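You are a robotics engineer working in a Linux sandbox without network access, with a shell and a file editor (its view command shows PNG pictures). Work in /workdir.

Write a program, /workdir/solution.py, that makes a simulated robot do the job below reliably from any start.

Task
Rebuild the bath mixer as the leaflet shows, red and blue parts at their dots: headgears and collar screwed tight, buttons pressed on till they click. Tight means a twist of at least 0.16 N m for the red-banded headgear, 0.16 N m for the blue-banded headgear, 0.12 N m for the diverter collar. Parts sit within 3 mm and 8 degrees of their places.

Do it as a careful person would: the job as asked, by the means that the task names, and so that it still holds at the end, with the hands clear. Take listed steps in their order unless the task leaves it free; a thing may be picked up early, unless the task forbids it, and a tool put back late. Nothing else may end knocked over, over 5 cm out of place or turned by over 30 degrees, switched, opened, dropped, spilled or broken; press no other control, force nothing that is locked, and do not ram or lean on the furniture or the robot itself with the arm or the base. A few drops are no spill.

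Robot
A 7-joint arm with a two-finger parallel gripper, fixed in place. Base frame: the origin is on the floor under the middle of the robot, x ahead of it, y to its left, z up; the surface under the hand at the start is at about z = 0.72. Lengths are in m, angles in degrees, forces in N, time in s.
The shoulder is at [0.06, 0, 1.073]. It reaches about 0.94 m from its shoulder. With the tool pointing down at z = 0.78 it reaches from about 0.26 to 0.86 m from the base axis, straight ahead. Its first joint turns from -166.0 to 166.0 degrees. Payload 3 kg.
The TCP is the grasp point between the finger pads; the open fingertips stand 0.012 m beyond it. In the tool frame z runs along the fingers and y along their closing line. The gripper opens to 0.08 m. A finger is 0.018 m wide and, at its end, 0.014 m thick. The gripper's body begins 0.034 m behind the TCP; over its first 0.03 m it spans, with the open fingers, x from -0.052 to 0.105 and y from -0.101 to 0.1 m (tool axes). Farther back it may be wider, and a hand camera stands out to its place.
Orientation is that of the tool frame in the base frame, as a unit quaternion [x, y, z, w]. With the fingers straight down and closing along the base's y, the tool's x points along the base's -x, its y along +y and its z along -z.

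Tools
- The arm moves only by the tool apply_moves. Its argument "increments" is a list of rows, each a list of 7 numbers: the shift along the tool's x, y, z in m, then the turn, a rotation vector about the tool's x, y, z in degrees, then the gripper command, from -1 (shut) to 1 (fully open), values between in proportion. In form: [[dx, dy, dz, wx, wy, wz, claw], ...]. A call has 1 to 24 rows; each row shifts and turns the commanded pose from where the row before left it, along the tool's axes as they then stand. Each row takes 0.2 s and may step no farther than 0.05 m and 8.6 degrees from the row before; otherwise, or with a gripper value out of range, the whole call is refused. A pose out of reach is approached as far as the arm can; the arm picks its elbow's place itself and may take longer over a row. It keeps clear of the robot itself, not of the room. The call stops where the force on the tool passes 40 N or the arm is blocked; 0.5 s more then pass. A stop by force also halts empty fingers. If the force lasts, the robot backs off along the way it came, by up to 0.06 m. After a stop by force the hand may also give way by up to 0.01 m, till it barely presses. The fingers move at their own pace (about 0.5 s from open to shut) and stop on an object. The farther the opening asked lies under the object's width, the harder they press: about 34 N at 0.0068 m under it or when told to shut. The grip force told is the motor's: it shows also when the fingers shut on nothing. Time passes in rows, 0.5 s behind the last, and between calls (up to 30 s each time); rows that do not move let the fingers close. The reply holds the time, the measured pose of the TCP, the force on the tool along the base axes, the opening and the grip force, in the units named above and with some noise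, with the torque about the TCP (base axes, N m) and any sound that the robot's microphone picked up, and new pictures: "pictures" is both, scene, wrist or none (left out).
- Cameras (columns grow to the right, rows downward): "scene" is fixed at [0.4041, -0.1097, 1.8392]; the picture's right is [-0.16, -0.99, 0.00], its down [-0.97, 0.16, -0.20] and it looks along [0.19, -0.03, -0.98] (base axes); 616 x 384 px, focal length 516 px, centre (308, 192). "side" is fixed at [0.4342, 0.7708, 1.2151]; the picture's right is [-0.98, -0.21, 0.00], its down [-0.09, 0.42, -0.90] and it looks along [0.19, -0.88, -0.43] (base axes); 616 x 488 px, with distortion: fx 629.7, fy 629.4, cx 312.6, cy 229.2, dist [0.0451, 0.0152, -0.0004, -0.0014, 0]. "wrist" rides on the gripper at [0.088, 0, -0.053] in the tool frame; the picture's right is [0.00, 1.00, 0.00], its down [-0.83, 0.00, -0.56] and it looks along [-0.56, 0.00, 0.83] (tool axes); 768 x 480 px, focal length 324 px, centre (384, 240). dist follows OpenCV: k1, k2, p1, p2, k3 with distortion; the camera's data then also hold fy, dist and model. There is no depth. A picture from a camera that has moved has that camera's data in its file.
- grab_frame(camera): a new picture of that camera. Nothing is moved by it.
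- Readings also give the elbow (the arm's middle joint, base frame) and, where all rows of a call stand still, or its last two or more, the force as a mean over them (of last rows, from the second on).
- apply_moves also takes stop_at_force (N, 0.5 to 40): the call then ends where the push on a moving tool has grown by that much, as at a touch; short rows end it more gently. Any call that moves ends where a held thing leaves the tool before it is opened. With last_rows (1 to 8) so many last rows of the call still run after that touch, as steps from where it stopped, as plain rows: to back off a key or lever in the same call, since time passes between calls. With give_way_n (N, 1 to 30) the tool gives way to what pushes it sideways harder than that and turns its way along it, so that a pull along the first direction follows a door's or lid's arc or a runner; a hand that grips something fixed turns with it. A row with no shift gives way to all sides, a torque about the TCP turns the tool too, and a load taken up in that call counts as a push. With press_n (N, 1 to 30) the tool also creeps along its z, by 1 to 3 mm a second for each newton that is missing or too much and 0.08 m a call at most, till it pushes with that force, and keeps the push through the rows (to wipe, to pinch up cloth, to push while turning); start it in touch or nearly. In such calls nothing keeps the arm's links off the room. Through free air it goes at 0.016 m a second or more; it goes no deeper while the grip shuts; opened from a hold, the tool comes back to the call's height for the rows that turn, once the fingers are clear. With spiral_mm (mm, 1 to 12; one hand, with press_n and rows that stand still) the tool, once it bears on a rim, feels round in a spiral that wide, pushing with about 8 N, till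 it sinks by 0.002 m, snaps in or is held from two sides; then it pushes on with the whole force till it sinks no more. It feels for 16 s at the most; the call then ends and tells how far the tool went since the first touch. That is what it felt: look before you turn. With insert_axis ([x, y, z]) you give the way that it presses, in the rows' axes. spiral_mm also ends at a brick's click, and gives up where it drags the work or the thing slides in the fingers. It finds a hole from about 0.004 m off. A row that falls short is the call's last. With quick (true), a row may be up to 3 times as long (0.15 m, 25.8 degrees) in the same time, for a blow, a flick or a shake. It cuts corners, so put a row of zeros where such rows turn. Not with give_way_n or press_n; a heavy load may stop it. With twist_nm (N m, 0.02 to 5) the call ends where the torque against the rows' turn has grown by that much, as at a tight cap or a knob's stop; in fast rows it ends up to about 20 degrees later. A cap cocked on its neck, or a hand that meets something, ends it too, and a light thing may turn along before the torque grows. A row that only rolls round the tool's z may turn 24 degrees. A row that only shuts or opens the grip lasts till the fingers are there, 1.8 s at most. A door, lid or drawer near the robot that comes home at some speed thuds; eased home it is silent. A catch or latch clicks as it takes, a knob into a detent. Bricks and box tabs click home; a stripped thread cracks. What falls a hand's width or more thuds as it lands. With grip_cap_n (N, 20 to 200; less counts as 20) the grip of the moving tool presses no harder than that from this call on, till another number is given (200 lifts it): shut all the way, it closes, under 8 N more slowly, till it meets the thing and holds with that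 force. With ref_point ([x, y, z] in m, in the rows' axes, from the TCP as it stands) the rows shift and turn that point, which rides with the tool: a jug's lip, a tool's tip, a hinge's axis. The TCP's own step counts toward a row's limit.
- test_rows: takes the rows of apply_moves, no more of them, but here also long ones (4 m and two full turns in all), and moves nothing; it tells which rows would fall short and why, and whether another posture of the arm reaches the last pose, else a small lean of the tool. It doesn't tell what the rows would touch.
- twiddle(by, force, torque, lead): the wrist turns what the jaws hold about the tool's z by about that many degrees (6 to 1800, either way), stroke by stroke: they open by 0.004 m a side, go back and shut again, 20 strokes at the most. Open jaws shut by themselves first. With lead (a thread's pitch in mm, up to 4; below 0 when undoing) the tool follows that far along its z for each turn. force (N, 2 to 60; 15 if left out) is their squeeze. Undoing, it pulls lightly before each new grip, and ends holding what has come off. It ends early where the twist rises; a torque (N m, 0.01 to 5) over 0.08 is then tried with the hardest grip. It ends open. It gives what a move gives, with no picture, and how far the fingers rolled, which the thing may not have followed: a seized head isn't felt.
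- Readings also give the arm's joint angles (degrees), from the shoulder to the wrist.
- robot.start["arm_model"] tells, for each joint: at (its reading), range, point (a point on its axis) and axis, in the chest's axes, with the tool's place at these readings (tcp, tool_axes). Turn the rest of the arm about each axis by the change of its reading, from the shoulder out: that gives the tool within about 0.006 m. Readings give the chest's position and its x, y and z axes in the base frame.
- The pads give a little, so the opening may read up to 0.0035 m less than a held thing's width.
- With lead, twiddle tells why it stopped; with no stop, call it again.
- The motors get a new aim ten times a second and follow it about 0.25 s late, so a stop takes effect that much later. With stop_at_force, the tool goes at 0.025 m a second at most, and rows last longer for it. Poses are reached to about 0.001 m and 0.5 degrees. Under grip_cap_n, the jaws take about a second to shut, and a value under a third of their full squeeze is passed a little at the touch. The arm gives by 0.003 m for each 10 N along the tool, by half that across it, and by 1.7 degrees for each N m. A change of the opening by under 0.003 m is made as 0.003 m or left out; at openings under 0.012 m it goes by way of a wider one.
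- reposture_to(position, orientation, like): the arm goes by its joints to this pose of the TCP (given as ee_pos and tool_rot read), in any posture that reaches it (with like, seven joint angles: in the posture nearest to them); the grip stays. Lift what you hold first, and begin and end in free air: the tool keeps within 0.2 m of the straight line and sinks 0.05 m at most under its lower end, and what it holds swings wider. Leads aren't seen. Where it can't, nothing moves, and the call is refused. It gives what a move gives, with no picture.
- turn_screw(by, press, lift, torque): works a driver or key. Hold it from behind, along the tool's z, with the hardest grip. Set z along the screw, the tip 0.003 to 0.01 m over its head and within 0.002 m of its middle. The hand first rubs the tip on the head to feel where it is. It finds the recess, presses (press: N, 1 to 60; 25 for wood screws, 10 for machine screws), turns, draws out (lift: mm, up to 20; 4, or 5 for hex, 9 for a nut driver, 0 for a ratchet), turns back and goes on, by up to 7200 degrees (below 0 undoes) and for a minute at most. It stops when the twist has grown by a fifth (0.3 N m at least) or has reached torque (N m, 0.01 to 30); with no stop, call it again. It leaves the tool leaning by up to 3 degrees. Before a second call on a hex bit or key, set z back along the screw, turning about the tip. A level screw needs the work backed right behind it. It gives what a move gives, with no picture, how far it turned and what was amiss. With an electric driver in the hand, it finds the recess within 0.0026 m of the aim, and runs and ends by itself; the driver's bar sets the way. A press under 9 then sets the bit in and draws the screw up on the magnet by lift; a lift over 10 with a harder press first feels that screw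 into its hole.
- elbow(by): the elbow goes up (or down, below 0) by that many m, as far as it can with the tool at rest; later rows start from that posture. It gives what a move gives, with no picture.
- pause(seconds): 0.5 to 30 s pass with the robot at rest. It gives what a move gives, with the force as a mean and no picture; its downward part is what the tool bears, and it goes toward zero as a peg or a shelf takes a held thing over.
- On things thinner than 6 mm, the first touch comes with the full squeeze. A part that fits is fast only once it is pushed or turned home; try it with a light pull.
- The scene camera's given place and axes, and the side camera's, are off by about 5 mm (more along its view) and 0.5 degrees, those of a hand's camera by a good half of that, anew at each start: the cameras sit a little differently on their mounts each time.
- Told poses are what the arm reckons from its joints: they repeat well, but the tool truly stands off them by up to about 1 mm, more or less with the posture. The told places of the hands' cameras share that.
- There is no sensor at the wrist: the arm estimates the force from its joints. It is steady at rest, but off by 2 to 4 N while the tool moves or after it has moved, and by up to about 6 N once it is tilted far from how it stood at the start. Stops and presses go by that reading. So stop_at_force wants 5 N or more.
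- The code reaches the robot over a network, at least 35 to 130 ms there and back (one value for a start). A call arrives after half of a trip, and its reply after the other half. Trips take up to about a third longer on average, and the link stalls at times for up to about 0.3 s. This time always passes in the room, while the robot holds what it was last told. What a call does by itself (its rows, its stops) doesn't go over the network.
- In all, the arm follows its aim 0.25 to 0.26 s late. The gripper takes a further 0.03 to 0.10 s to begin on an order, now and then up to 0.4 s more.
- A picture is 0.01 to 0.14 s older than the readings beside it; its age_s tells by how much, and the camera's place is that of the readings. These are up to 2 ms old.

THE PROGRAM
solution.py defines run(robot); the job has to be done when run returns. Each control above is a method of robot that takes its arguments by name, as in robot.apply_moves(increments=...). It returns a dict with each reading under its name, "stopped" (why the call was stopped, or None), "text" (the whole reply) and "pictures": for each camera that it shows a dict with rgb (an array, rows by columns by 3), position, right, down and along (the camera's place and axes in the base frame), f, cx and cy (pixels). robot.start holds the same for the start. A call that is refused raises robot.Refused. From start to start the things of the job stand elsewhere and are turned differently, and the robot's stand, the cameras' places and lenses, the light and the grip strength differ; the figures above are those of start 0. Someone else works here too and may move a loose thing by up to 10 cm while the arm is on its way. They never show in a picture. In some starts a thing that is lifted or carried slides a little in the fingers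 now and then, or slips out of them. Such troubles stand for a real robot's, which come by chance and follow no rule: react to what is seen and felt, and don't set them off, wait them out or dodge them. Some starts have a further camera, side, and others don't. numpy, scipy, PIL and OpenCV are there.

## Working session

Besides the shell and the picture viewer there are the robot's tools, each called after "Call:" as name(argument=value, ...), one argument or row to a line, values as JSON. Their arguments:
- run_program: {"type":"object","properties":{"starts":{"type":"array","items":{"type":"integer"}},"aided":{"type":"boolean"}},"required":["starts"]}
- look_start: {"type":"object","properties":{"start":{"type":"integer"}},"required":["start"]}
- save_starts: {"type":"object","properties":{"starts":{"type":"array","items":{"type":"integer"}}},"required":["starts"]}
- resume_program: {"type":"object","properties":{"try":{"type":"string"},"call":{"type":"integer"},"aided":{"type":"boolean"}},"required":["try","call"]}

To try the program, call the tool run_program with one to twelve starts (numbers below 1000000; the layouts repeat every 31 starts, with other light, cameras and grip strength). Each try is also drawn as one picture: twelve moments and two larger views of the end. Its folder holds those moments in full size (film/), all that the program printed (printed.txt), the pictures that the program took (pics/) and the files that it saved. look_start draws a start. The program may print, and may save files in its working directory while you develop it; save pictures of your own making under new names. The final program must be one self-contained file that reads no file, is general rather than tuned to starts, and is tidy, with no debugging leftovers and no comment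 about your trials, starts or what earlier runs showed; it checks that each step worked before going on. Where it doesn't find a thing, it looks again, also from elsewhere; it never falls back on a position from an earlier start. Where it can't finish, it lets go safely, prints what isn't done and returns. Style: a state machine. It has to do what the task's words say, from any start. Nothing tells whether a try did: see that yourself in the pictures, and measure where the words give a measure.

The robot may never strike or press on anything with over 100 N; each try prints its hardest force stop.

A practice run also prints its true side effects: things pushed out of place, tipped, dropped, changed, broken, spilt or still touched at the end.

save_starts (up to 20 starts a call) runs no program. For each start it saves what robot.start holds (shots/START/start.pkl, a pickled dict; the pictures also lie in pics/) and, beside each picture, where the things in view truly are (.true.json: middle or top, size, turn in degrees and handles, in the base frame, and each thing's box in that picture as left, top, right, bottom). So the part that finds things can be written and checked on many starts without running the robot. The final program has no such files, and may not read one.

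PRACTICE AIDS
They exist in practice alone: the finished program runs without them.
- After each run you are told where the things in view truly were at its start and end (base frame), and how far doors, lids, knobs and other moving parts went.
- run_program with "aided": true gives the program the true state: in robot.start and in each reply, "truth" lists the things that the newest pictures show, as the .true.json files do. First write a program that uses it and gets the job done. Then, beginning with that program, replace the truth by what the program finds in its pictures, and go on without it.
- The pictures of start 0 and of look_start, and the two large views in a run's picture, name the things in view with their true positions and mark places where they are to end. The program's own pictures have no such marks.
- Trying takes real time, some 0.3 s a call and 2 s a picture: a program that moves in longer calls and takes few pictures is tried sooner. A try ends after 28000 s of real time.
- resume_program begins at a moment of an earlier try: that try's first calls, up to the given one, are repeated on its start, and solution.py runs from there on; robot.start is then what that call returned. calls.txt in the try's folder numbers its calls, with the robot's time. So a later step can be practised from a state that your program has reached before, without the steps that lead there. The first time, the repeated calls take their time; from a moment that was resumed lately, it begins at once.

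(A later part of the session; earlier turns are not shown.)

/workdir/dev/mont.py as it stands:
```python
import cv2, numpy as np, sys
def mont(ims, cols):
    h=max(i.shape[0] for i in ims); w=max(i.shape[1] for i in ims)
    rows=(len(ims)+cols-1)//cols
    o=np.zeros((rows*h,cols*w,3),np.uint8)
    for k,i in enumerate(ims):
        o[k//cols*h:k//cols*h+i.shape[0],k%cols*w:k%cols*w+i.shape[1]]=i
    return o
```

```bash
cd /workdir && cat src/e_find.py src/b_picture.py
```

```text
# ---------------------------------------------------------------- finding the body

def dots_in(picture, colour, level):
    """The middles of the patches of this colour that have a dot's size and roundness at that level."""
    outlines, _ = cv2.findContours(picture.paints[colour], cv2.RETR_EXTERNAL, cv2.CHAIN_APPROX_NONE)
    for outline in outlines:
        if len(outline) >= 12:
            flat = (picture.on_level(outline[:, 0], level)[:, :2] / MM).astype(np.float32)
            moments = cv2.moments(flat)
            radius = np.sqrt(moments["m00"] / np.pi)
            if 6.5 < radius < 11.5 and cv2.minEnclosingCircle(flat)[1] < 1.25 * radius:
                yield np.array([moments["m10"] / moments["m00"] * MM, moments["m01"] / moments["m00"] * MM, level])


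def body_candidates(picture):
    """The poses of the body that the pairs of a red and a blue dot in the picture suggest."""
    level = TABLE + DOT_PLACES["red"][2]
    for red in dots_in(picture, "red", level):
        for blue in dots_in(picture, "blue", level):
            if abs(gap(red, blue) - 2 * TAP_PITCH) < 0.009:
                turn = turned("z", bearing(red - blue) - 90)
                yield Pose((red + blue) / 2 - turn.apply((DOT_PLACES["red"] + DOT_PLACES["blue"]) / 2), turn)


def calibrate(pictures, body):
    """Finds the camera's mount error and the body's pose from pictures taken all round the body."""
    sightings = []
    for picture in pictures:
        for colour, own in DOT_PLACES.items():
            dot = body.apply(own)
            sightings += [(picture, own, picture.project(seen)) for seen in dots_in(picture, colour, dot[2])
                          if gap(seen, dot) < 0.025]

    def posed(x):
        for picture in pictures:
            picture.set_mount(x[:6] * MOUNT_DOUBT)
        return Pose(body.place + x[6:9] * [0.02, 0.02, 0.001], turned("z", 5 * x[9]) * body.turn)

    def errors(x):
        now = posed(x)
        return np.r_[np.ravel([picture.project(now.apply(own)) - pixel for picture, own, pixel in sightings]), x]

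    x = least_squares(errors, np.zeros(10), loss="soft_l1").x
    mount, rough = x[:6] * MOUNT_DOUBT, posed(x)
    body = refine(pictures, BODY, rough.at(TABLE), [0.01, 0.01, MM, 0, 0, 3], reaches=FAR_REACHES, mount=mount)
    return mount, body


# ---------------------------------------------------------------- finding trays and parts

def trays_in(picture):
    """The green areas in the picture: their poses, and whether each shows a whole tray."""
    mask = cv2.morphologyEx(picture.paints["green"], cv2.MORPH_OPEN, np.ones((3, 3), np.uint8))
    for outline in cv2.findContours(mask, cv2.RETR_EXTERNAL, cv2.CHAIN_APPROX_SIMPLE)[0]:
        flat = (picture.on_level(outline[:, 0], TABLE + TRAY_RIM)[:, :2] / MM).astype(np.float32)
        if len(flat) > 3 and 8e3 < cv2.contourArea(flat) < 8e4:
            middle, size, angle = cv2.minAreaRect(flat)
            place = at_height(np.array(middle) * MM, TABLE)
            yaw = bearing(place) + wrap(angle - bearing(place), 90)
            if size[0] != size[1]:
                yaw = bearing(place) + wrap(angle + 90 * (size[0] > size[1]) - bearing(place), 180)
            yield Pose(place, turned("z", yaw)), bool(np.abs(np.sort(size) * MM - TRAY_SIZE).max() < 0.008)


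def spot(picture, part, level, turns, screens, radius):
    """The likeliest poses of the part within a radius of the hand, if it rests at that level in one of these turns."""
    tile, spread = 0.018, lattice([0.011, 0.011, 0], 1.5 * MM)
    rows, columns = np.nonzero(picture.paints[part.paint][::2, ::2])
    pixels = np.stack([columns, rows], 1) * 2
    floor = picture.on_level(pixels, level + MM)
    near = np.hypot(*(floor - picture.tool.place)[:, :2].T) < radius
    pixels = pixels[near][picture.sees(floor[near], screens)]
    found = []
    for turn in turns:
        mark = turn.apply(part.paint_at * UP)
        points = picture.on_level(pixels, level - lowest(part, turn) + mark[2]) - mark
        cells, counts = np.unique(np.round(points[:, :2] / tile), axis=0, return_counts=True)
        cells = cells[counts >= 4]
        for block in np.unique(cells // 4, axis=0):
            places = np.array([at_height(cell * tile, points[0, 2]) for cell in cells[(cells // 4 == block).all(1)]])
            shifts = places[:, None] - places.mean(0) + spread
            start = Pose(places.mean(0), turn)
            scores = part.model.match(picture, start, shifts.reshape(-1, 3), broad=True)
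            if scores is not None:
                found += [(row.max(), start.shifted(own[row.argmax()]))
                          for row, own in zip(scores.reshape(len(places), -1), shifts)]
    found = [hit for hit in distinct(found, part)[:8] if part.model.in_sight(picture, hit[1], screens) > 0.6]
    return distinct([sharpen([picture], part, pose, screens) for _, pose in found[:4]], part)


def sharpen(pictures, part, pose, screens=()):
    """The best match close to a rough pose; a handle or a lying part is also turned a little."""
    middle = middle_of(part, pose)
    hits = []
    for angle in (0, -3, 3, -6, 6) if part.kind == "handle" or 30 < pose.lean < 150 else (0,):
        turn = turned("z", angle)
        start = Pose(middle + turn.apply(pose.place - middle), turn * pose.turn)
        hits.append(best_shift(pictures, part.model, start, lattice([0.002, 0.002, 0], 0.5 * MM), screens))
    return max(hits, key=first)


def pin_down(pictures, part, pose, screens):
    """The score and the exact pose of an upright part near a rough pose, from pictures of several sides."""
    _, pose = best_shift(pictures, part.model, pose, lattice([0.009, 0.009, 0.009], 1.5 * MM), screens, broad=True)
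    _, pose = sharpen(pictures, part, pose, screens)
    pose = refine(pictures, part.model, pose, [2 * MM, 2 * MM, 2 * MM, 0, 0, 3 * (part.kind == "handle")], screens)
    return part.model.score(pictures, pose, screens), pose


def any_way_up(pictures, part, middle, screens):
    """The score and the exact pose of a part that may lean or lie in any way about a rough middle."""
    def about(turn, middle):
        return Pose(middle - turn.apply(part.lathe.height / 2 * UP), turn)

    def nudged(pose, step):
        twists = [Rotation.identity()] + [turned(axis, side * step) for side in (1, -1)
                                          for axis in ("xyz" if part.kind == "handle" else "xy")]
        starts = [about(pose.turn * twist, middle_of(part, pose)) for twist in twists]
        shifts = lattice([0.0015] * 3, 0.75 * MM)
        return max((best_shift(pictures, part.model, start, shifts, screens, step > 3) for start in starts), key=first)

    def best_of(leans, count):
        shifts = lattice([0.012, 0.012, 0.008], 2 * MM)
        return sorted((best_shift(pictures, part.model, about(turn, middle), shifts, screens, broad=True)
                       for turn in turns_at(part, leans)), key=first)[-count:]

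    def likelihood(fit):
        return fit[0] + 0.05 * (fit[1].lean < 6) + 0.05 * any(abs(fit[1].lean - lean) < 6 for lean in part.leans)

    hits = [hit for lean in part.leans for hit in best_of([lean], 3)]
    fits = [pin_down(pictures, part, pose, screens) for _, pose in hits]
    for _, pose in sorted(hits, key=first)[-2:] + best_of(range(15, 180 if len(part.leans) > 1 else 46, 15), 4):
        for step in (6, 6, 4, 3, 2):
            _, pose = nudged(pose, step)
        doubt = [MM, MM, MM, 3, 3, 3 * (part.kind == "handle")]
        pose = refine(pictures, part.model, pose, doubt, screens, axes=pose.turn)
        fits.append((part.model.score(pictures, pose, screens), pose))
    return max(fits, key=likelihood)


def on_stack(pictures, part, seat, screens):
    """The score and the pose of a part that sits in its seat or is caught above it."""
    shifts = lattice([0.0015, 0.0015, 0.0135], 1.5 * MM)
    _, pose = best_shift(pictures, part.model, seat.shifted(0.013 * UP), shifts, screens, broad=True)
    score, pose = max((pin_down(pictures, part, start, screens) for start in (seat, pose)), key=first)
    if score < 0.4 or pose.place[2] > seat.place[2] + 0.002:
        return any_way_up(pictures, part, middle_of(part, pose), screens)
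    return score, pose


def gripped(picture, part, held, screens):
    """The pose, in the tool's axes, of a part that the fingers have just centred between them."""
    held = Pose(held.place * [part.kind != "handle", 0, 1], held.turn)
    tool = picture.tool
    pose = refine([picture], part.model, tool.times(held), [0, 0.5 * MM, MM, 0, 0, 2], screens, axes=tool.turn)
    held = tool.inverse().times(pose)
    return Pose(held.place * [1, 0, 1], held.turn)


def watch(picture, part, held):
    """The score and the pose, in the tool's axes, of a carried part that may have slid down in the fingers."""
    tool = picture.tool
    slides = np.arange(min(part.in_hand.place[2] - held.place[2], 0) - MM, 0.015, 0.25 * MM)
    scores = [part.model.match(picture, tool.times(held), np.outer(slides, tool.axis) + aside * tool.matrix[:, 1])
              for aside in (0, 0.5 * MM, -0.5 * MM)]
    if scores[0] is None:
        return -1.0, held
    scores = np.max(scores, 0)
    best = np.argmax(scores + 0.06 * (np.abs(slides) < 0.6 * MM))
    if abs(slides[best]) < 0.6 * MM:
        return scores[best], held
    pose = tool.times(held.shifted(slides[best] * UP))
    pose = refine([picture], part.model, pose, [0.1 * MM, 0.1 * MM, 2 * MM, 0, 4, 0], axes=tool.turn)
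    return max(scores[best], part.model.score([picture], pose)), tool.inverse().times(pose)


def turns_at(part, leans):
    """The turns that give the part one of these leans, in steps of 15 degrees."""
    for lean in leans:
        for yaw in np.linspace(0, 360, max(1, round(24 * np.sin(np.radians(lean)))), endpoint=False):
            for spin in range(0, 90 if part.kind == "handle" else 1, 15):
                yield turned("z", yaw) * turned("y", lean) * turned("z", spin - yaw)


def survey(picture, parts, screens=()):
    """Looks for parts that stand in a tray. The plainest come first, and no two are seen in the same spot."""
    order = ["headgear", "ring", "piston", "collar", "shroud", "handle", "jumper", "button"]
    screens, found = list(screens), {}
    for part in sorted(parts, key=lambda part: order.index(part.kind)):
        level = TABLE + (RING_POST if part.kind == "ring" else TRAY_FLOOR)
        placed = [(other, poses[0]) for other, poses in found.items() if poses]
        found[part] = [pose for score, pose in spot(picture, part, level, turns_at(part, [0]), screens, 0.3)
                       if score > 0.28 and not any(overlap(part, pose, *other) for other in placed)]
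        if found[part]:
            screens += part.model.placed(found[part][0])
    return found


def overlap(part, pose, other, other_pose):
    return gap(middle_of(part, pose), middle_of(other, other_pose)) < 0.8 * (part.lathe.radius + other.lathe.radius)


def lowest(part, turn):
    """The height of the part's lowest point over its foot's middle, when it is turned so."""
    upright = turn.apply(UP)[2]
    return float((part.lathe.section @ [-np.sqrt(max(1 - upright ** 2, 0)), upright]).min())


def middle_of(part, pose):
    return pose.apply(part.lathe.height / 2 * UP)


def distinct(hits, part):
    """The hits from the best down, one for each spot."""
    kept = []
    for score, pose in sorted(hits, key=lambda hit: -hit[0])[:60]:
        if all(gap(middle_of(part, pose), middle_of(part, other)) > 0.012 for _, other in kept):
            kept.append((score, pose))
    return kept


# ---------------------------------------------------------------- pictures

MOUNT_DOUBT = np.r_[[4 * MM] * 3, np.radians([0.4] * 3)]


class Picture:
    """A wrist picture with the camera and the hand as they stood."""

    def __init__(self, reply, mount):
        shot = reply["pictures"]["wrist"]
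        self.rgb = np.asarray(shot["rgb"])
        self.focal = shot["f"]
        self.centre = np.array([shot["cx"], shot["cy"]]) - 0.5
        self.told_eye = np.array(shot["position"], float)
        self.told_axes = Rotation.from_matrix(np.stack([shot["right"], shot["down"], shot["along"]], 1)).as_matrix()
        self.tool = tool_pose(reply)
        self.fingers = [(box, self.tool) for box in finger_boxes(reply["width"])]
        self.set_mount(mount)

    def set_mount(self, mount):
        """Corrects the told camera by a shift and a small turn, both in its own axes."""
        self.eye = self.told_eye + self.told_axes @ mount[:3]
        self.axes = self.told_axes @ Rotation.from_rotvec(mount[3:6]).as_matrix()

    def project(self, points):
        q = (points - self.eye) @ self.axes
        return q[..., :2] / np.maximum(q[..., 2:], 1e-3) * self.focal + self.centre

    def on_level(self, pixels, z):
        """Where the rays through the pixels meet the level z."""
        flat = (np.asarray(pixels, float) - self.centre) / self.focal
        rays = np.concatenate([flat, np.ones_like(flat[..., :1])], -1) @ self.axes.T
        return self.eye + rays * ((z - self.eye[2]) / np.minimum(rays[..., 2:], -1e-3))

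    def sees(self, points, screens=()):
        """Which points are in the frame, and hidden neither by a finger nor by one of the screens."""
        pixels = self.project(points)
        seen = np.all((pixels > 4) & (pixels < np.array(self.rgb.shape[1::-1]) - 5), -1)
        for solid, pose in self.fingers + list(screens):
            if seen.any():
                seen[seen] = ~solid.hides(pose.undo(points[seen]), pose.undo(self.eye))
        return seen

    @cached_property
    def smooth(self):
        return cv2.GaussianBlur(self.rgb.astype(np.float32), (0, 0), 0.7)

    @cached_property
    def grain(self):
        """The direction of the edge at each pixel, as the cosine and sine of twice its normal's angle."""
        gx, gy = (cv2.Sobel(self.smooth, cv2.CV_32F, *order, scale=0.125) for order in ((1, 0), (0, 1)))
        xx, yy, xy = (gx * gx).sum(2), (gy * gy).sum(2), (gx * gy).sum(2)
        return np.dstack([xx - yy, 2 * xy]) / (xx + yy + 40.0)[..., None]

    @cached_property
    def broad_grain(self):
        return cv2.GaussianBlur(self.grain, (0, 0), 1.8)

    @cached_property
    def paints(self):
        """A mask for each paint, told apart by the log ratios of red and of blue to green."""
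        light = np.log(self.smooth + 6.0)
        red, blue = light[..., 0] - light[..., 1], light[..., 2] - light[..., 1]
        masks = {"red": (red > 0.45) & (red + blue > 0.35),
                 "blue": (red < -0.1) & (blue - red > 0.45),
                 "orange": (red > 0.33) & (blue < -0.36) & (red + blue < 0.35),
                 "brass": (red < 0.45) & (blue < -0.52),
                 "dark": light.max(2) < 4.65,
                 "bright": light.max(2) > 4.65,
                 "green": (red < -0.14) & (blue < -0.1) & (blue > -0.55),
                 "grey": (np.abs(red) < 0.14) & (np.abs(blue) < 0.18) & (light[..., 1] > 4.0)}
        return {name: mask.astype(np.uint8) for name, mask in masks.items()}

    @cached_property
    def glare(self):
        """A mask of the burnt-out patches with their haloes, where no paint can be told."""
        white = self.smooth.min(2)
        burnt = (white > max(0.94 * np.percentile(white, 99.9), 195)).astype(np.uint8)
        return cv2.dilate(cv2.erode(burnt, np.ones((5, 5), np.uint8)), np.ones((31, 31), np.uint8))

    def edges_near(self, pixels, normals, reach):
        """The strongest edge along each normal: its offset in pixels and whether there is one."""
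        steps = np.arange(-reach - 1, reach + 1.01, 0.5)
        line = (pixels[:, None] + normals[:, None] * steps[:, None]).astype(np.float32)
        profile = cv2.remap(self.smooth, line, None, cv2.INTER_CUBIC, borderMode=cv2.BORDER_REPLICATE)
        slope = np.linalg.norm(profile[:, 2:] - profile[:, :-2], axis=2)
        best, rows = np.argmax(slope[:, 1:-1], 1) + 1, np.arange(len(slope))
        before, peak, after = slope[rows, best - 1], slope[rows, best], slope[rows, best + 1]
        offset = steps[best + 1] + 0.25 * (before - after) / np.minimum(before - 2 * peak + after, -1e-6)
        return offset, (peak >= before) & (peak >= after) & (peak > 7)


def sample(image, pixels):
    flat = pixels.reshape(-1, pixels.shape[-2], 2).astype(np.float32)
    values = cv2.remap(image, flat, None, cv2.INTER_LINEAR, borderMode=cv2.BORDER_CONSTANT)
    return values.reshape(pixels.shape[:-1] + image.shape[2:])
```

```bash
cd /workdir && cat src/a_head.py src/f_arm.py; diff tmp/src_final_a/g_job.py src/g_job.py | grep -n -A22 'def push_in'
```

```text
"""Rebuilds the bath mixer with one arm and its wrist camera.

Lengths are in metres and angles in degrees; the outlines of the parts are listed in millimetres.
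"""
from collections import Counter, namedtuple
from dataclasses import dataclass
from enum import Enum, auto
from functools import cached_property
from itertools import product

import cv2
import numpy as np
from scipy.optimize import least_squares
from scipy.spatial import cKDTree
from scipy.spatial.distance import cdist
from scipy.spatial.transform import Rotation

MM = 0.001
UP = np.array([0.0, 0.0, 1.0])
ZERO = np.zeros(3)
TABLE = 0.72


def unit(v):
    return v / np.maximum(np.linalg.norm(v, axis=-1, keepdims=True), 1e-12)


def wrap(angle, period=360.0):
    return (angle + period / 2) % period - period / 2


def bearing(v):
    return float(np.degrees(np.arctan2(v[1], v[0])))


def heading(angle):
    return np.array([np.cos(np.radians(angle)), np.sin(np.radians(angle)), 0.0])


def turned(axis, angle):
    return Rotation.from_euler(axis, angle, degrees=True)


def gap(a, b):
    """Distance between two points as seen from above."""
    return float(np.hypot(a[0] - b[0], a[1] - b[1]))


def first(pair):
    return pair[0]


def at_height(p, z):
    return np.array([p[0], p[1], z])


class Pose:
    """A place and a turn. For a part, the place is the middle of its foot."""

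    def __init__(self, place, turn=None):
        self.place = np.array(place, float)
        self.turn = Rotation.identity() if turn is None else turn
        self.matrix = self.turn.as_matrix()

    def apply(self, points):
        return self.place + np.asarray(points) @ self.matrix.T

    def undo(self, points):
        return (points - self.place) @ self.matrix

    def times(self, other):
        return Pose(self.apply(other.place), self.turn * other.turn)

    def inverse(self):
        return Pose(self.undo(ZERO), self.turn.inv())

    def shifted(self, shift):
        return Pose(self.place + shift, self.turn)

    def spun(self, angle):
        """Turned about its own axis."""
        return Pose(self.place, self.turn * turned("z", angle))

    def at(self, z):
        return Pose(at_height(self.place, z), self.turn)

    @property
    def axis(self):
        return self.matrix[:, 2]

    @property
    def lean(self):
        return float(np.degrees(np.arccos(np.clip(self.axis[2], -1, 1))))

    @property
    def yaw(self):
        return bearing(self.matrix[:, 1]) - 90


def tool_pose(reply):
    return Pose(reply["ee_pos"], Rotation.from_quat(reply["tool_rot"]))


# ---------------------------------------------------------------- the arm

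SHOULDER = np.array([0.06, 0.0, 0.0])
REACH = 0.785
WIDE = 0.08
YAW_RANGE = (-105, 190)


class Dropped(Exception):
    """The held part has left the fingers."""


class Blocked(Exception):
    """A move through what should be free air was stopped."""


def pointing_down(place, yaw, tilt=0):
    """The tool with its fingers down. At yaw 0 they close along y, and the camera is on the robot's side.

    A tilt is about the closing line; above 0 it raises the camera.
    """
    return Pose(place, turned("z", yaw) * turned("y", 180 + tilt))


def azimuth(place):
    return bearing(place - SHOULDER)


def wrist_angle(tool):
    """The tool's yaw from the outward direction, counted the way that the wrist winds."""
    middle = sum(YAW_RANGE) / 2
    return middle + wrap(tool.yaw - azimuth(tool.place) - middle)


def within_reach(place):
    return at_height(SHOULDER + heading(azimuth(place)) * min(gap(place, SHOULDER), REACH), place[2])


def path(start, goal, stride):
    """Poses on the straight way to the goal."""
    swing = wrist_angle(goal) + azimuth(goal.place) - wrist_angle(start) - azimuth(start.place)
    rest = (start.turn.inv() * turned("z", -swing) * goal.turn).as_rotvec()
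    way = goal.place - start.place
    count = int(max(np.linalg.norm(way) / stride, (abs(swing) + np.degrees(np.linalg.norm(rest))) / 8)) + 1
    return [Pose(start.place + share * way,
                 turned("z", share * swing) * start.turn * Rotation.from_rotvec(share * rest))
            for share in np.arange(1, count + 1) / count]


class Arm:
    """Moves the tool to poses in the base frame, and keeps track of the commanded pose."""

    def __init__(self, robot):
        self.robot = robot
        self.reply = robot.start
        self.aim = self.tool
        self.opening = WIDE
        self.held = None            # the pose of a carried part, in the tool's axes
        self.mount = np.zeros(6)    # how far the camera sits off its told place
        self.clicked = False

    @property
    def tool(self):
        return tool_pose(self.reply)

    @property
    def width(self):
        return self.reply["width"]

    def follow(self, poses, **options):
        """Steps through the poses; tells whether it came to the last without a stop."""
        for begin in range(0, len(poses), 24):
            rows, aim = [], self.aim
            for pose in poses[begin:begin + 24]:
                step, aim = aim.inverse().times(pose), pose
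                rows.append([*step.place, *step.turn.as_rotvec(degrees=True), 2 * self.opening / WIDE - 1])
            self.reply = self.robot.apply_moves(increments=np.round(rows, 7).tolist(), **options)
            self.clicked |= any(word in str(self.reply.get("heard")) for word in ("snap", "click"))
            self.aim = self.tool if self.reply["stopped"] else aim
            if self.held is not None and "left the tool" in str(self.reply["stopped"]):
                raise Dropped
            if self.reply["stopped"]:
                return False
        return True

    def resync(self):
        """Takes drift out of the commanded pose, a part at a time since the joints land in steps."""
        miss = self.aim.inverse().times(self.tool)
        self.aim = self.aim.times(Pose(0.4 * miss.place, Rotation.from_rotvec(0.4 * miss.turn.as_rotvec())))

    def move(self, goal, stride=0.035):
        """Moves through free air."""
        if not self.follow(path(self.aim, goal, stride)):
            raise Blocked
        self.resync()

    def roll(self, angle):
        """Turns the tool about its own axis; anticlockwise, seen from above, for an angle above 0."""
        shares = np.linspace(0, 1, int(abs(angle) / 20) + 2)[1:]
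        if not self.follow([self.aim.spun(-share * angle) for share in shares]):
            raise Blocked

    def settle(self, goal):
        """Brings the measured pose onto a goal that is close by."""
        for _ in range(3):
            miss = goal.inverse().times(self.tool)
            if np.abs(miss.place).max() < 0.4 * MM and np.degrees(miss.turn.magnitude()) < 0.4:
                return
            self.resync()
            if not self.follow(path(self.aim, goal, 0.002), stop_at_force=15):
                raise Blocked

    def feel(self, shift, stride=0.004, force=12):
        """Moves straight, and slowly at the end, till it touches something; tells whether it came all the way."""
        start, goal, way = self.aim, self.aim.shifted(shift), unit(shift)
        near = goal.shifted(-way * min(0.003, np.linalg.norm(shift)))
        steps = path(start, near, stride) + path(near, goal, 0.8 * MM)
        if np.linalg.norm(shift) < 0.1 * MM or self.follow(steps, stop_at_force=force):
            return True
        self.aim = start.shifted(way * ((self.tool.place - start.place) @ way))
        return False

    def wipe(self, shift, force=7):
        """Comes down on what is just under the fingertips, and moves across while it keeps up that push."""
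        self.follow([self.aim] * 5 + path(self.aim, self.aim.shifted(shift), 0.0025), press_n=force)
        self.aim = self.tool

    def ease_off(self):
        """Ends a downward push."""
        self.follow([self.aim.at(max(self.aim.place[2], self.tool.place[2]))])

    def withdraw(self, shift):
        """Moves away from a touch, slowly at first."""
        near = self.aim.shifted(0.003 * unit(shift))
        if not self.follow(path(self.aim, near, 0.0016) + path(near, self.aim.shifted(shift), 0.008)):
            raise Blocked

    def rise(self, z):
        if self.aim.place[2] < z - MM:
            self.move(self.aim.at(z), 0.02)

    def grip(self, opening):
        self.opening = min(opening, WIDE)
        self.follow([self.aim] * 2)

    def look(self):
        self.follow([self.aim], pictures="wrist")
        return Picture(self.reply, self.mount)


# ---------------------------------------------------------------- what stands on the table

class Bench:
    """Where the body, the trays and the parts were last seen."""

    def __init__(self):
        self.body = None
        self.trays = {}
        self.homes = {}
        self.parts = leaflet_parts()

    @property
    def fitted(self):
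        return [part for part in self.parts if part.fitted]

    @property
    def top(self):
        """The height of the tallest thing."""
        return TABLE + max([NECK.height] + [part.seat + part.lathe.height for part in self.fitted])

    def seat(self, part):
        return self.body.times(Pose([0, part.side * TAP_PITCH, part.seat]))

    def stack(self, side):
        """One model of a tap or the neck with the parts that are on it, about the foot of its axis."""
        return Model(TAP if side else NECK, *[piece for part in self.fitted if part.side == side
                                              for piece in part.model.placed(Pose(part.seat * UP))])

    def mixer(self):
        """One model of the body with all the parts that are on it."""
        return Model(*BODY.pieces, *[piece for part in self.fitted
                                     for piece in part.model.placed(Pose([0, part.side * TAP_PITCH, part.seat]))])

    def tray(self, side):
        """The tray's pose; till it has been seen, the place beside the board where it is sought."""
        return self.trays.get(side) or self.body.times(Pose([-0.04, side * 0.29, 0]))

    def parts_in(self, side):
        return [part for part in self.loose() if self.tray_under(middle_of(part, part.pose)) == side]

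    def shift_tray(self, side, shift):
        for part in self.parts_in(side):
            part.pose = part.pose.shifted(shift)
        self.trays[side] = self.trays[side].shifted(shift)

    def tray_under(self, place):
        for side, tray in self.trays.items():
            if np.all(np.abs(tray.undo(place)[:2]) < TRAY_SIZE / 2):
                return side
        return None

    def floor(self, place):
        if BOARD.distance(self.body.undo(at_height(place, TABLE + MM))) < 0:
            return TABLE + BOARD.high[2]
        return TABLE + (0 if self.tray_under(place) is None else TRAY_FLOOR)

    def taken(self, part, pose):
        """Whether another loose part is known to stand there."""
        return any(overlap(part, pose, other, other.pose) for other in self.loose([part]))

    def loose(self, but=()):
        return [part for part in self.parts if part.pose is not None and not part.fitted and part not in but]

    def pieces(self, but=()):
        return [piece for part in self.loose(but) for piece in part.model.placed(part.pose)]

    def solids(self, but=()):
        """The mixer, the loose parts and the leaflet behind the cold tray, each piece with its pose."""
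        if self.body is None:
            return []
        return [*self.mixer().placed(self.body), *[(box, self.body) for box in (BOARD, *PIPES)],
                *self.pieces(but), *[(box, self.homes.get(-1) or self.tray(-1)) for box in LEAFLET]]

    def screens(self, place, but=()):
        """The solids that may hide something at that place."""
        return [(solid, pose) for solid, pose in self.solids(but)
                if isinstance(solid, Box) or gap(pose.place, place) < 0.1]

    def walls(self):
        return [(wall, tray) for wall in TRAY_WALLS for tray in self.trays.values()]

    def obstacles(self, place, but=()):
        """Points on everything that the hand could meet at that place."""
        cloud = points_on(self.solids(but) + self.walls())
        return cloud[np.hypot(*(cloud - place)[:, :2].T) < 0.17]

    def way_out(self, part):
        """The shift over its floor that takes the part farthest from everything else."""
        middle, own = middle_of(part, part.pose), points_on(part.model.placed(part.pose))
        floor, posts = self.floor(middle), [(TRAY_POST, tray) for tray in self.trays.values()]
        cloud = np.vstack([self.obstacles(middle, [part]), points_on(posts)])
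        others = cKDTree(cloud[cloud[:, 2] > floor + 0.002, :2])

        def room(shift):
            return others.query((own + shift)[:, :2])[0].min() if self.floor(middle + shift) == floor else -1.0

        shifts = [length * heading(angle) for length in (0.02, 0.03, 0.04) for angle in range(0, 360, 15)]
        return max(shifts, key=lambda shift: sum(room(share * shift) for share in (0.25, 0.5, 0.75, 1)))

    def bare_spot(self, part):
        """The place on the table in front of the board where the hand has most room to tilt."""
        def room(place):
            cloud, tcp = self.obstacles(place, [part]), place + 0.015 * UP
            return min(clearance(pointing_down(tcp, azimuth(place) + 90, tilt), HAND, cloud) for tilt in (STEEP, -25))

        spots = [self.body.apply([x, y, 0]) for x in (-0.21, -0.23, -0.25) for y in (0, 0.05, -0.05)]
        return max(spots, key=lambda place: min(room(place), 0.02))


# ---------------------------------------------------------------- choosing poses for the hand

PLAY = 0.008
STEEP = 55
Grip = namedtuple("Grip", "tool width opening cost")


def clearance(tool, boxes, cloud):
    local = tool.undo(cloud)
    return min(box.distance(local).min(initial=1.0) for box in boxes)


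def underside(tool, boxes):
    return min(tool.apply(box.corners)[:, 2].min() for box in boxes)


def merit(tool, boxes, cloud, wrist=0.0):
    """How good a pose is: by the room that it leaves, by its reach, and by the wrist's nearness to that angle."""
    if not YAW_RANGE[0] <= wrist_angle(tool) <= YAW_RANGE[1]:
        return -1.0
    room, overreach = clearance(tool, boxes, cloud), gap(tool.apply(-0.21 * UP), SHOULDER) - REACH
    return min(room, 0.008) + 2 * min(room - 0.003, 0) - max(overreach, 0) - 2e-5 * abs(wrist_angle(tool) - wrist)


def tool_poses(part, pose, held):
    """The poses of the tool that hold the part so at that pose, all round its axis."""
    return [pose.spun(angle).times(held.inverse()) for angle in range(0, 360, part.period)]


def holds(part):
    """The ways to take the part as it rests: the tool's pose, the width between the fingers and a cost.

    A shroud is tall enough to be taken above a tray's rim too.
    A part that has fallen over is taken from above to be moved, and from aslant where it can then be stood up.
    """
    pose = part.pose
    if pose.lean < 45:
        for aside, higher in product((0,) if part.kind == "handle" else (0, 0.003, -0.003),
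                                     (0, 0.0055) if part.kind == "shroud" else (0,)):
            for tool in tool_poses(part, pose, part.in_hand.shifted([aside, 0, higher])):
                yield tool, part.width, 2 * (abs(aside) + higher)
    if pose.lean > 8:
        yield from snatches(part)
    if pose.lean > 60 and part.kind != "handle":
        waist = pose.apply(min(part.tips + 0.006, part.lathe.height - 0.002) * UP)
        sideways = azimuth(waist) + 90
        top = sideways if pose.lean > 165 else bearing(pose.axis)
        for turn in (0, 180):
            yield pointing_down(waist + 0.006 * UP, top + turn), part.width, 0.015
        if abs(wrap(top - sideways)) < 30 and gap(waist, SHOULDER) < 0.6:
            yield pointing_down(waist, top, STEEP).times(Pose(-0.006 * UP)), part.width, 0


def snatches(part):
    """Holds from all sides that reach past the part's widest place; they serve to fetch it out of a tight spot."""
    cloud, middle = part.model.cloud(part.pose), middle_of(part, part.pose)
    for yaw, tilt, aside, short in product(range(0, 360, 15), (0, 25, -25), (0, 0.008, -0.008), (0.003, 0.006, 0.009)):
        tool = pointing_down(middle, yaw, tilt).times(Pose([aside, 0, -short]))
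        x, y, z = tool.undo(cloud).T
        between, deeper = (y[(np.abs(x) < 0.009) & (z < FINGERTIPS + depth)] for depth in (-0.002, 0.003))
        if len(between) > 50 and np.ptp(between) > np.ptp(deeper) - 0.5 * MM and z.min() > -0.03:
            centred = tool.times(Pose([0, (between.max() + between.min()) / 2, 0]))
            width = np.ptp(between)
            yield centred, width, 0.015 + 0.3 * width + 0.5 * (abs(aside) + short) + 1e-4 * abs(tilt)


def grips(part, floor):
    """The holds with a wide and with a narrow opening, each raised till the hand clears the floor."""
    for (tool, width, cost), play in product(holds(part), (PLAY, PLAY / 2)):
        opening = min(width + 2 * play, WIDE)
        lift = max(floor + 1.2 * MM - underside(tool, HAND + finger_boxes(opening)), 0)
        yield Grip(tool.shifted(lift * UP), width, opening, cost + lift + 0.006 * (play < PLAY))


def straddles(grip, cloud):
    """Whether something else is between the fingers, so that they would take it along with the part."""
    inner = grip.opening / 2 / MM
    return clearance(grip.tool, [Box((-8, -inner, FINGERTIPS / MM + 1), (8, inner, -8))], cloud) < 0


def placings(part, held, spot):
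    """The poses of the tool that set the held part on the table at that spot, each with a cost.

    The more upright it comes to rest, the better; a part that is left lying should point sideways.
    """
    sideways = azimuth(spot) + 90
    turns = [(sideways, tilt) for tilt in range(-45, STEEP + 1, 2)]
    turns += [(sideways + turn, 0) for turn in (0, 90, -90, -180)]
    for yaw, tilt in turns:
        turn = pointing_down(spot, yaw, tilt).turn * held.turn
        pose = Pose(spot - lowest(part, turn) * UP, turn)
        tool, rest = pose.times(held.inverse()), part.comes_to_rest(pose.lean)
        sunk = spot[2] - min(underside(tool, HAND) - 0.004, underside(tool, finger_boxes(part.width)))
        if sunk < 0.002 or tilt == 0:
            astray = abs(wrap(bearing(pose.axis) - sideways)) if rest and rest < 180 else 0
            cost = 200 if rest is None else rest + 0.3 * abs(pose.lean - rest) + 0.1 * astray
            yield cost, tool.shifted(max(sunk, 0) * UP)
55:<     def push_in(self, depth):
56-<         """Pushes the piston's seals down the bore. The arm gives under the load, so it goes on by what is left."""
57-<         for _ in range(8):
58-<             left = self.foot() - depth
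59-<             if left < MM or not self.arm.feel(-left * UP, 0.0015, force=30) or self.arm.reply["wrist_force"][2] > 30:
60-<                 break
61-<         self.arm.ease_off()
62-< 
63-447c471,472
64-<             self.push_in(depth)
65----
66->             arm.feel((depth - self.foot()) * UP, 0.0015, force=30)
67->             arm.ease_off()
```

```bash
cd /workdir && ls runs | tail -30; cat dev/tr.py; cat dev/z_dev.py; cat dev/h_inject.py; python3 dev/tr.py 039_start41 "piston" 70
```

```text
036_start116
036_start117
036_start118
036_start119
036_start120
036_start121
036_start122
036_start123
037_start113
037_start114
037_start118
037_start120
037_start35
037_start36
038_start118
038_start14
038_start35
038_start36
038_start37
038_start38
038_start39
038_start40
039_start41
039_start43
039_start46
039_start47
039_start48
039_start49
039_start50
039_start53
# tr.py RUN PART [n]: the trace lines of one part
import sys,re
on=False; k=0
for l in open(f'/workdir/runs/{sys.argv[1]}/trace.txt'):
    m=re.match(r'([A-Z_]+) (.*) t ([\d.]+)',l)
    if m: on=sys.argv[2] in m.group(2) and m.group(1)!='NEXT_PART'
    if on and 'goal-seat' not in l and 'take wrist' not in l:
        k+=1
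        if k<=int((sys.argv[3:] or [40])[0]): print(l.rstrip().replace('the force on the tool','force')[:175])


# ================================================================ development harness (not in the final program)
import pickle as _pickle, time as _time, traceback as _tb
np.set_printoptions(suppress=True, precision=1, linewidth=200)
_LOG, _OUT, _JOB = [], [], []
def _say(*a): _OUT.append(' '.join(str(x) for x in a))
def _mm(v): return np.round(np.asarray(v) * 1000, 1)
def _wrap(owner, name, after):
    old = getattr(owner, name) if not isinstance(owner, dict) else owner[name]
    def new(*a, **k):
        r = old(*a, **k); after(r, *a, **k); return r
    if isinstance(owner, dict): owner[name] = new
    else: setattr(owner, name, new)
def _truth(key, near):
    c = [t for t in _JOB[0].truth if key in t['name']]
    return min(c, key=lambda t: gap(t['centre'], near)) if c else None
def _vs(part, pose):
    t = _truth(part.kind, pose.place)
    return '' if t is None else f"err {_mm(middle_of(part, pose) - t['centre'])} tilt {t['tilt']} yaw {t['yaw']}"
def _look(pic, arm):
    j = _JOB[0]; j.truth = arm.reply.get('truth', [])
    shot = arm.reply['pictures']['wrist']
    _LOG.append(dict(tag=f"{len(_LOG)}_{j.state}_{j.part.name if j.part else ''}", pic=dict(shot, rgb=cv2.imencode('.png', np.asarray(shot['rgb']))[1]), mount=arm.mount.copy(),
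                     last={k: v for k, v in arm.reply.items() if k != 'pictures'}, held=None if j.arm.held is None else (j.arm.held.place, j.arm.held.turn.as_quat()),
                     body=None if j.bench.body is None else (j.bench.body.place, j.bench.body.yaw),
                     trays={k: (t.place, t.yaw) for k, t in j.bench.trays.items()}, homes={k: (t.place, t.yaw) for k, t in j.bench.homes.items()},
                     parts=[(p.fitted, None if p.pose is None else (p.pose.place, p.pose.turn.as_quat())) for p in j.bench.parts]))
_wrap(Arm, 'look', _look)
def _follow(r, arm, poses, **k):
    l = arm.reply
    if l['stopped'] or l.get('heard'):
        j = _JOB[0]
        _say('    stop', str(l['stopped'])[8:42], l.get('heard') or '', 'F', l['wrist_force'], 'T', l['torque'][2], f'wrist {wrist_angle(arm.tool):.0f} w', _mm(arm.width), 'z', l['ee_pos'][2], '' if j.arm.held is None else f'foot {_mm(j.foot())}')
_wrap(Arm, 'follow', _follow)
_DEPTH = [0]
def _fit(name):
    old = globals()[name]
    def new(pics, part, *a):
        _DEPTH[0] += 1; r = old(pics, part, *a); _DEPTH[0] -= 1
        if not _DEPTH[0]: _say('    ' + name[:3], f'#{len(_LOG) - 1} {r[0]:.2f}', 'z', _mm(r[1].place[2] - TABLE), f'lean {r[1].lean:.1f} yaw {wrap(r[1].yaw - _JOB[0].bench.body.yaw, 90):.1f}', _vs(part, r[1]))
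        return r
    globals()[name] = new
for _n in ('pin_down', 'any_way_up', 'on_stack'): _fit(_n)
_wrap(Job, 'best_grip', lambda r, j: _say('    grip', None if r is None else f'wrist {wrist_angle(r.tool):.0f} tilt {180 - r.tool.lean:.0f} open {r.opening * 1000:.0f} cost {r.cost * 1000:.1f} room {1000 * clearance(r.tool, HAND + finger_boxes(r.opening), j.bench.obstacles(r.tool.place, [j.part])):.1f}'))
_wrap(globals(), 'watch', lambda r, pic, part, held: _say('    held', f'#{len(_LOG) - 1} {r[0]:.2f}', _mm(r[1].place), f'lean {180 - r[1].lean:.1f} w', _mm(_JOB[0].arm.width), _vs(part, pic.tool.times(r[1]))))
_wrap(Job, 'take_at', lambda r, j, *a, **k: _say('    take', f'wrist {wrist_angle(j.arm.tool):.0f} w', _mm(j.arm.width), 'F', j.arm.reply['wrist_force']))
_wrap(Arm, 'settle', lambda r, arm, goal: _SET.append(goal.place - arm.tool.place))
_SET = []
_step = Job.step
def _stepped(j, state):
    j.state = state.name
    _say(state.name, j.part.name if j.part else '', 't', j.arm.reply['time_s'])
    r = _step(j, state)
    j.trail.append(state.name)
    if state is State.PICK and j.arm.held is not None: _say('    gripped', _mm(j.arm.held.place), 'w', _mm(j.arm.width), 'g', j.arm.reply['grip_force'])
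    if state in (State.SEARCH, State.SURVEY): _say('    leads', f'#{len(_LOG) - 1}', [_vs(j.part, p) + f' lean {p.lean:.0f}' for p in j.leads])
    if state is State.PUT_DOWN: _say('    down', f'tilt {180 - j.arm.tool.lean:.0f} lean {j.leads[0].lean:.0f}' if j.leads else '', j.arm.reply['text'].split('joint angles: ')[1].split(']')[0])
    if state is State.MEASURE_BODY: _say('    body', _mm(j.bench.body.place), round(j.bench.body.yaw, 1), 'mount', _mm(j.arm.mount))
    if state in (State.CARRY, State.INSERT) and j.goal is not None: _say('    goal-seat', _mm(j.goal.place - j.bench.seat(j.part).place), 'F', j.arm.reply['wrist_force'])
    return r
Job.step = _stepped
import builtins as _b
def print(*a): _say('>>>', *a)
def run(robot):
    j = Job(robot); j.truth, j.state, j.trail = [], '', []; _JOB[:] = [j]; t0 = _time.time()
    try:
        _HOOK(j); j.run()
    except Exception:
        _say(_tb.format_exc()); _b.print(_tb.format_exc()[-900:])
    _say('settle rms', _mm(np.sqrt(np.mean(np.square(_SET), 0))) if _SET else '', '|', _OUT[-1][-200:])
    open('trace.txt', 'w').write('\n'.join(_OUT) + '\n'); _pickle.dump(_LOG, open('log.pkl', 'wb'))
    _b.print(_OUT[-1][-200:], f"t={j.arm.reply['time_s']} real={_time.time() - t0:.0f} cpu={_time.process_time():.0f}", ' '.join(f'{k}:{n}' for k, n in Counter(j.trail).items() if n != 14 and k not in ('FIND_BODY', 'NEXT_PART', 'PARK')))
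def _HOOK(j): pass
_wrap(Job, 'twist_borne', lambda r, j: _say('    borne %.2f' % r))
_wrap(Arm, 'wipe', lambda r, arm, shift: _say('    wipe', _mm(shift), 'F', arm.reply['wrist_force'], 'z', _mm(arm.tool.place[2] - TABLE - FINGERTIPS), arm.reply['stopped']))
def _HOOK(j):
    rng = np.random.default_rng(int(abs(j.arm.reply['ee_pos'][0]) * 1e5) + int(j.arm.reply['pictures']['wrist']['rgb'].sum()) % 1000)
    doomed = {j.bench.parts[i] for i in rng.choice(14, 5, replace=False)}
    carry = j.carry
    def troubled():
        part, arm = j.part, j.arm
        if part not in doomed: return carry()
        doomed.discard(part); mode = rng.choice(['low', 'tilt', 'far'], p=[0.2, 0.45, 0.35])
        if mode == 'far':
            arm.rise(j.bench.top + 0.012 + j.hang(arm.aim))
            arm.move(arm.aim.shifted(at_height(j.bench.seat(part).place - arm.aim.place, 0) * rng.random() * 0.85))
        else:
            arm.move(arm.aim.shifted((0.02 + 0.03 * rng.random()) * UP))
            if mode == 'tilt': arm.move(arm.aim.times(Pose(ZERO, turned('y', rng.uniform(15, 30)))))
        arm.opening = arm.width + 0.005
        arm.follow([arm.aim.shifted(k * 0.004 * UP) for k in (1, 2, 3, 4)])
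        _say('INJECT', part.name, mode)
        raise Dropped
    j.carry = troubled
SURVEY diverter piston t 26.3
    leads #10 ['err [-1.5  0.   0. ] tilt 0 yaw -45.0 lean 0']
MEASURE diverter piston t 31.8
    pin #13 0.72 z 4.1 lean 0.0 yaw 40.5 err [-1.   0.3  0.1] tilt 0 yaw -45.0
PICK diverter piston t 41.9
    grip wrist 15 tilt 0 open 28 cost 0.0 room 19.0
    gripped [ 0.3  0.  33.6] w 11.8 g 42.1
CARRY diverter piston t 58.4
    held #16 0.43 [ 0.3  0.  33.6] lean 0.1 w 11.8 err [ 0.4  0.4 -0.1] tilt 0 yaw -76.0
INSERT diverter piston t 62.8
    held #17 0.53 [ 0.3  0.  33.6] lean 0.1 w 11.8 err [0.1 0.6 0.2] tilt 0 yaw -76.0
    stop in row 12: force c  F [0.0, -0.3, -0.3] T -0.01 wrist 0 w 11.8 z 0.8387 foot 85.2
PRESS diverter piston t 78.6
    stop in row 22: force p  F [-1.2, -3.4, 3.5] T -0.09 wrist 1 w 0.0 z 0.8554
CHECK diverter piston t 89.0
    on_ #20 0.65 z 76.2 lean 4.7 yaw 41.8 err [-0.9  0.1  0.1] tilt 5 yaw -77.0
PRESS diverter piston t 97.4
    stop in row 17: force c  F [1.6, -0.4, 2.2] T -0.11 wrist -85 w 0.0 z 0.8545
CHECK diverter piston t 121.0
    on_ #23 0.63 z 75.5 lean 4.7 yaw 40.7 err [-0.6  0.8 -0.6] tilt 4 yaw -77.0
PRESS diverter piston t 127.4
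    stop in row 17: force c  F [-1.2, -1.2, 5.0] T -0.06 wrist 85 w 0.0 z 0.8542
CHECK diverter piston t 152.4
    on_ #26 0.64 z 75.2 lean 4.1 yaw 40.3 err [-0.6  0.7  0.2] tilt 4 yaw -77.0
PRESS diverter piston t 159.2
    stop in row 17: force c  F [-2.3, -2.1, 4.1] T -0.1 wrist -85 w 0.0 z 0.8535
CHECK diverter piston t 184.3
    on_ #29 0.63 z 74.7 lean 4.2 yaw 40.3 err [-0.7  0.7 -0.4] tilt 4 yaw -77.0
PRESS diverter piston t 190.7
    stop in row 19: force c  F [-0.5, -1.4, 2.6] T 0.06 wrist 85 w 0.0 z 0.853
CHECK diverter piston t 216.6
    on_ #32 0.65 z 73.9 lean 3.6 yaw 40.5 err [-0.6  0.7 -0.1] tilt 4 yaw -77.0
PRESS diverter piston t 223.5
    stop in row 19: force p  F [-0.7, -2.1, 2.9] T -0.05 wrist -85 w 0.0 z 0.8493
CHECK diverter piston t 246.8
    on_ #35 0.47 z 70.2 lean 0.0 yaw 0.0 err [-0.5  1.4  0.2] tilt 4 yaw -77.0
>>> The diverter piston is fitted.
```

```bash
cd /workdir && python3 dev/tr.py 037_start118 "piston" 50; cat dev/lib.py
```

```text
SURVEY diverter piston t 24.2
    leads #10 ['err [-0.5  0.5  0. ] tilt 0 yaw -45.0 lean 0']
MEASURE diverter piston t 29.8
    pin #13 0.74 z 3.6 lean 0.0 yaw -41.5 err [ 0.4  0.9 -0.4] tilt 0 yaw -45.0
PICK diverter piston t 38.7
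    grip wrist -3 tilt 0 open 28 cost 0.0 room 17.7
    gripped [ 0.6  0.  33.1] w 11.9 g 32.8
CARRY diverter piston t 55.0
    held #16 0.34 [ 0.6  0.  33.1] lean 0.2 w 11.7 err [ 0.2 -1.  -0.3] tilt 0 yaw -53.0
INSERT diverter piston t 59.3
    held #17 0.41 [ 0.6  0.  33.1] lean 0.2 w 11.7 err [ 0.4 -1.3  0.2] tilt 0 yaw -52.0
    stop in row 12: force c  F [-0.3, -0.3, -0.3] T 0.22 wrist 7 w 11.7 z 0.8346 foot 81.6
    stop in row 7: force pa  F [-0.4, -0.1, 1.4] T 0.15 wrist 7 w 11.7 z 0.8249 foot 71.9
PRESS diverter piston t 76.5
    stop in row 22: force c  F [-0.1, 0.1, 4.4] T -0.03 wrist 7 w 0.0 z 0.8487
CHECK diverter piston t 87.2
    on_ #20 0.67 z 69.3 lean 0.0 yaw 0.0 err [ 0.8 -0.4 -0.7] tilt 0 yaw -51.0
>>> The diverter piston is fitted.
import glob, pickle, sys, os, fnmatch, time
sys.path.insert(0, '/workdir/dev')
from mont import mont
for _f in sorted(glob.glob('/workdir/src/*.py')): exec(compile(open(_f).read(), _f, 'exec'))
np.set_printoptions(suppress=True, precision=4, linewidth=200)
RUNS = sorted(os.path.basename(os.path.dirname(p)) for p in glob.glob('/workdir/runs/01[56]_*/log.pkl'))
def log(run):
    return {e['tag']: e for e in pickle.load(open(f'/workdir/runs/{run}/log.pkl', 'rb'))}
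def pic(e, mount=np.zeros(6)):
    return Picture(dict(e['last'], pictures={'wrist': e['pic']}), mount)
def true(e, key, near=None):
    c = [t for t in e['last']['truth'] if key in t['name']]
    near = e['last']['ee_pos'] if near is None else near
    return min(c, key=lambda t: gap(t['centre'], near)) if c else None
def zoom(v, centre, size=0.035, out=400, pts=(), text=''):
    centre = np.array(centre); uv = v.project(centre); h = size * v.focal / ((centre - v.eye) @ v.axes[:, 2]); k = out / 2 / h
    M = np.array([[-k, 0, out / 2 + k * uv[0]], [0, -k, out / 2 + k * uv[1]]])
    im = cv2.warpAffine(np.ascontiguousarray(v.rgb[:, :, ::-1]), M, (out, out), flags=cv2.INTER_CUBIC)
    for P, col in pts:
        if len(P):
            for x in v.project(P) @ M[:, :2].T + M[:, 2]: cv2.circle(im, tuple(int(round(t * 8)) for t in x), 9, col, -1, cv2.LINE_AA, 3)
    cv2.putText(im, text, (3, out - 6), 0, 0.5, (0, 255, 255), 1)
    return im
def newlog(run):
    L = pickle.load(open(f'/workdir/runs/{run}/log.pkl', 'rb'))
    for e in L: e['run'] = run
    return L
def npic(e):
    p = e['pic']
    if p['rgb'].ndim < 3: p = dict(p, rgb=cv2.imdecode(p['rgb'], cv2.IMREAD_COLOR))
    return Picture(dict(e['last'], pictures={'wrist': p}), e['mount'])
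def P(t): return Pose(t[0], Rotation.from_quat(t[1]) if np.size(t[1]) == 4 else turned('z', t[1]))
def bench_of(e):
    b = Bench(); b.body = P(e['body']); b.trays = {k: P(t) for k, t in e['trays'].items()}
    for p, (f, t) in zip(b.parts, e['parts']): p.fitted, p.pose = f, (None if t is None else P(t))
    return b
def part_of(e, b): return next(p for p in b.parts if e['tag'].endswith(p.name))
_bench_of=bench_of
def bench_of(e):
    b=_bench_of(e)
    if 'homes' in e: b.homes={k: P(t) for k, t in e['homes'].items()}
    elif -1 in b.trays: b.homes={-1: b.trays[-1].shifted(0.1*heading(b.trays[-1].yaw))}
    return b
```

```bash
cd /workdir && ls runs/037_start118; awk 'NR>1' runs/037_start118/calls.txt | awk '$0 ~ /(6[0-9]|7[0-7])\.[0-9]/' | head -20 | cut -c1-260; for r in runs/034_* runs/038_* runs/039_*; do echo -n "$(basename $r): "; python3 dev/tr.py $(basename $r) piston 200 | grep -E "on_" | awk '{printf "z%s/t%s ", $5, $(NF-2)}'; echo; done
```

```text
calls.txt
film
film.png
log.pkl
pics
printed.txt
solution.py
trace.txt
44 61.2 s apply_moves
45 61.9 s apply_moves
46 62.8 s apply_moves
47 63.5 s apply_moves
48 64.3 s apply_moves
49 65.0 s apply_moves
50 68.0 s apply_moves
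51 68.7 s apply_moves
52 71.1 s apply_moves
53 72.9 s apply_moves
54 73.6 s apply_moves
55 74.8 s apply_moves
56 76.5 s apply_moves
57 77.5 s apply_moves
107 160.9 s apply_moves
108 162.0 s apply_moves
109 163.6 s apply_moves
110 164.3 s apply_moves
111 165.1 s apply_moves
112 170.6 s apply_moves
034_start32: z69.7/t3 
034_start33: z70.0/t2 
034_start34: z70.6/t0 
034_start42: z70.5/t0 
034_start44: z70.2/t3 
034_start45: z69.5/t3 
034_start51: z70.0/t1 
034_start52: z69.6/t0 
034_start55: z69.9/t0 
034_start56: z70.1/t0 
034_start57: z69.8/t3 
034_start58: z69.3/t3 
038_start118: z70.2/t3 
038_start14: z69.7/t2 
038_start35: z69.4/t1 
038_start36: z70.3/t2 
038_start37: z70.0/t1 
038_start38: z69.2/t2 
038_start39: z69.8/t0 
038_start40: z69.6/t3 
039_start41: z76.2/t5 z75.5/t4 z75.2/t4 z74.7/t4 z73.9/t4 z70.2/t4 
039_start43: z69.4/t2 
039_start46: z70.5/t4 
039_start47: z70.1/t3 
039_start48: z70.3/t3 
039_start49: z70.2/t4 
039_start50: z70.1/t3 
039_start53: z69.3/t1 
```

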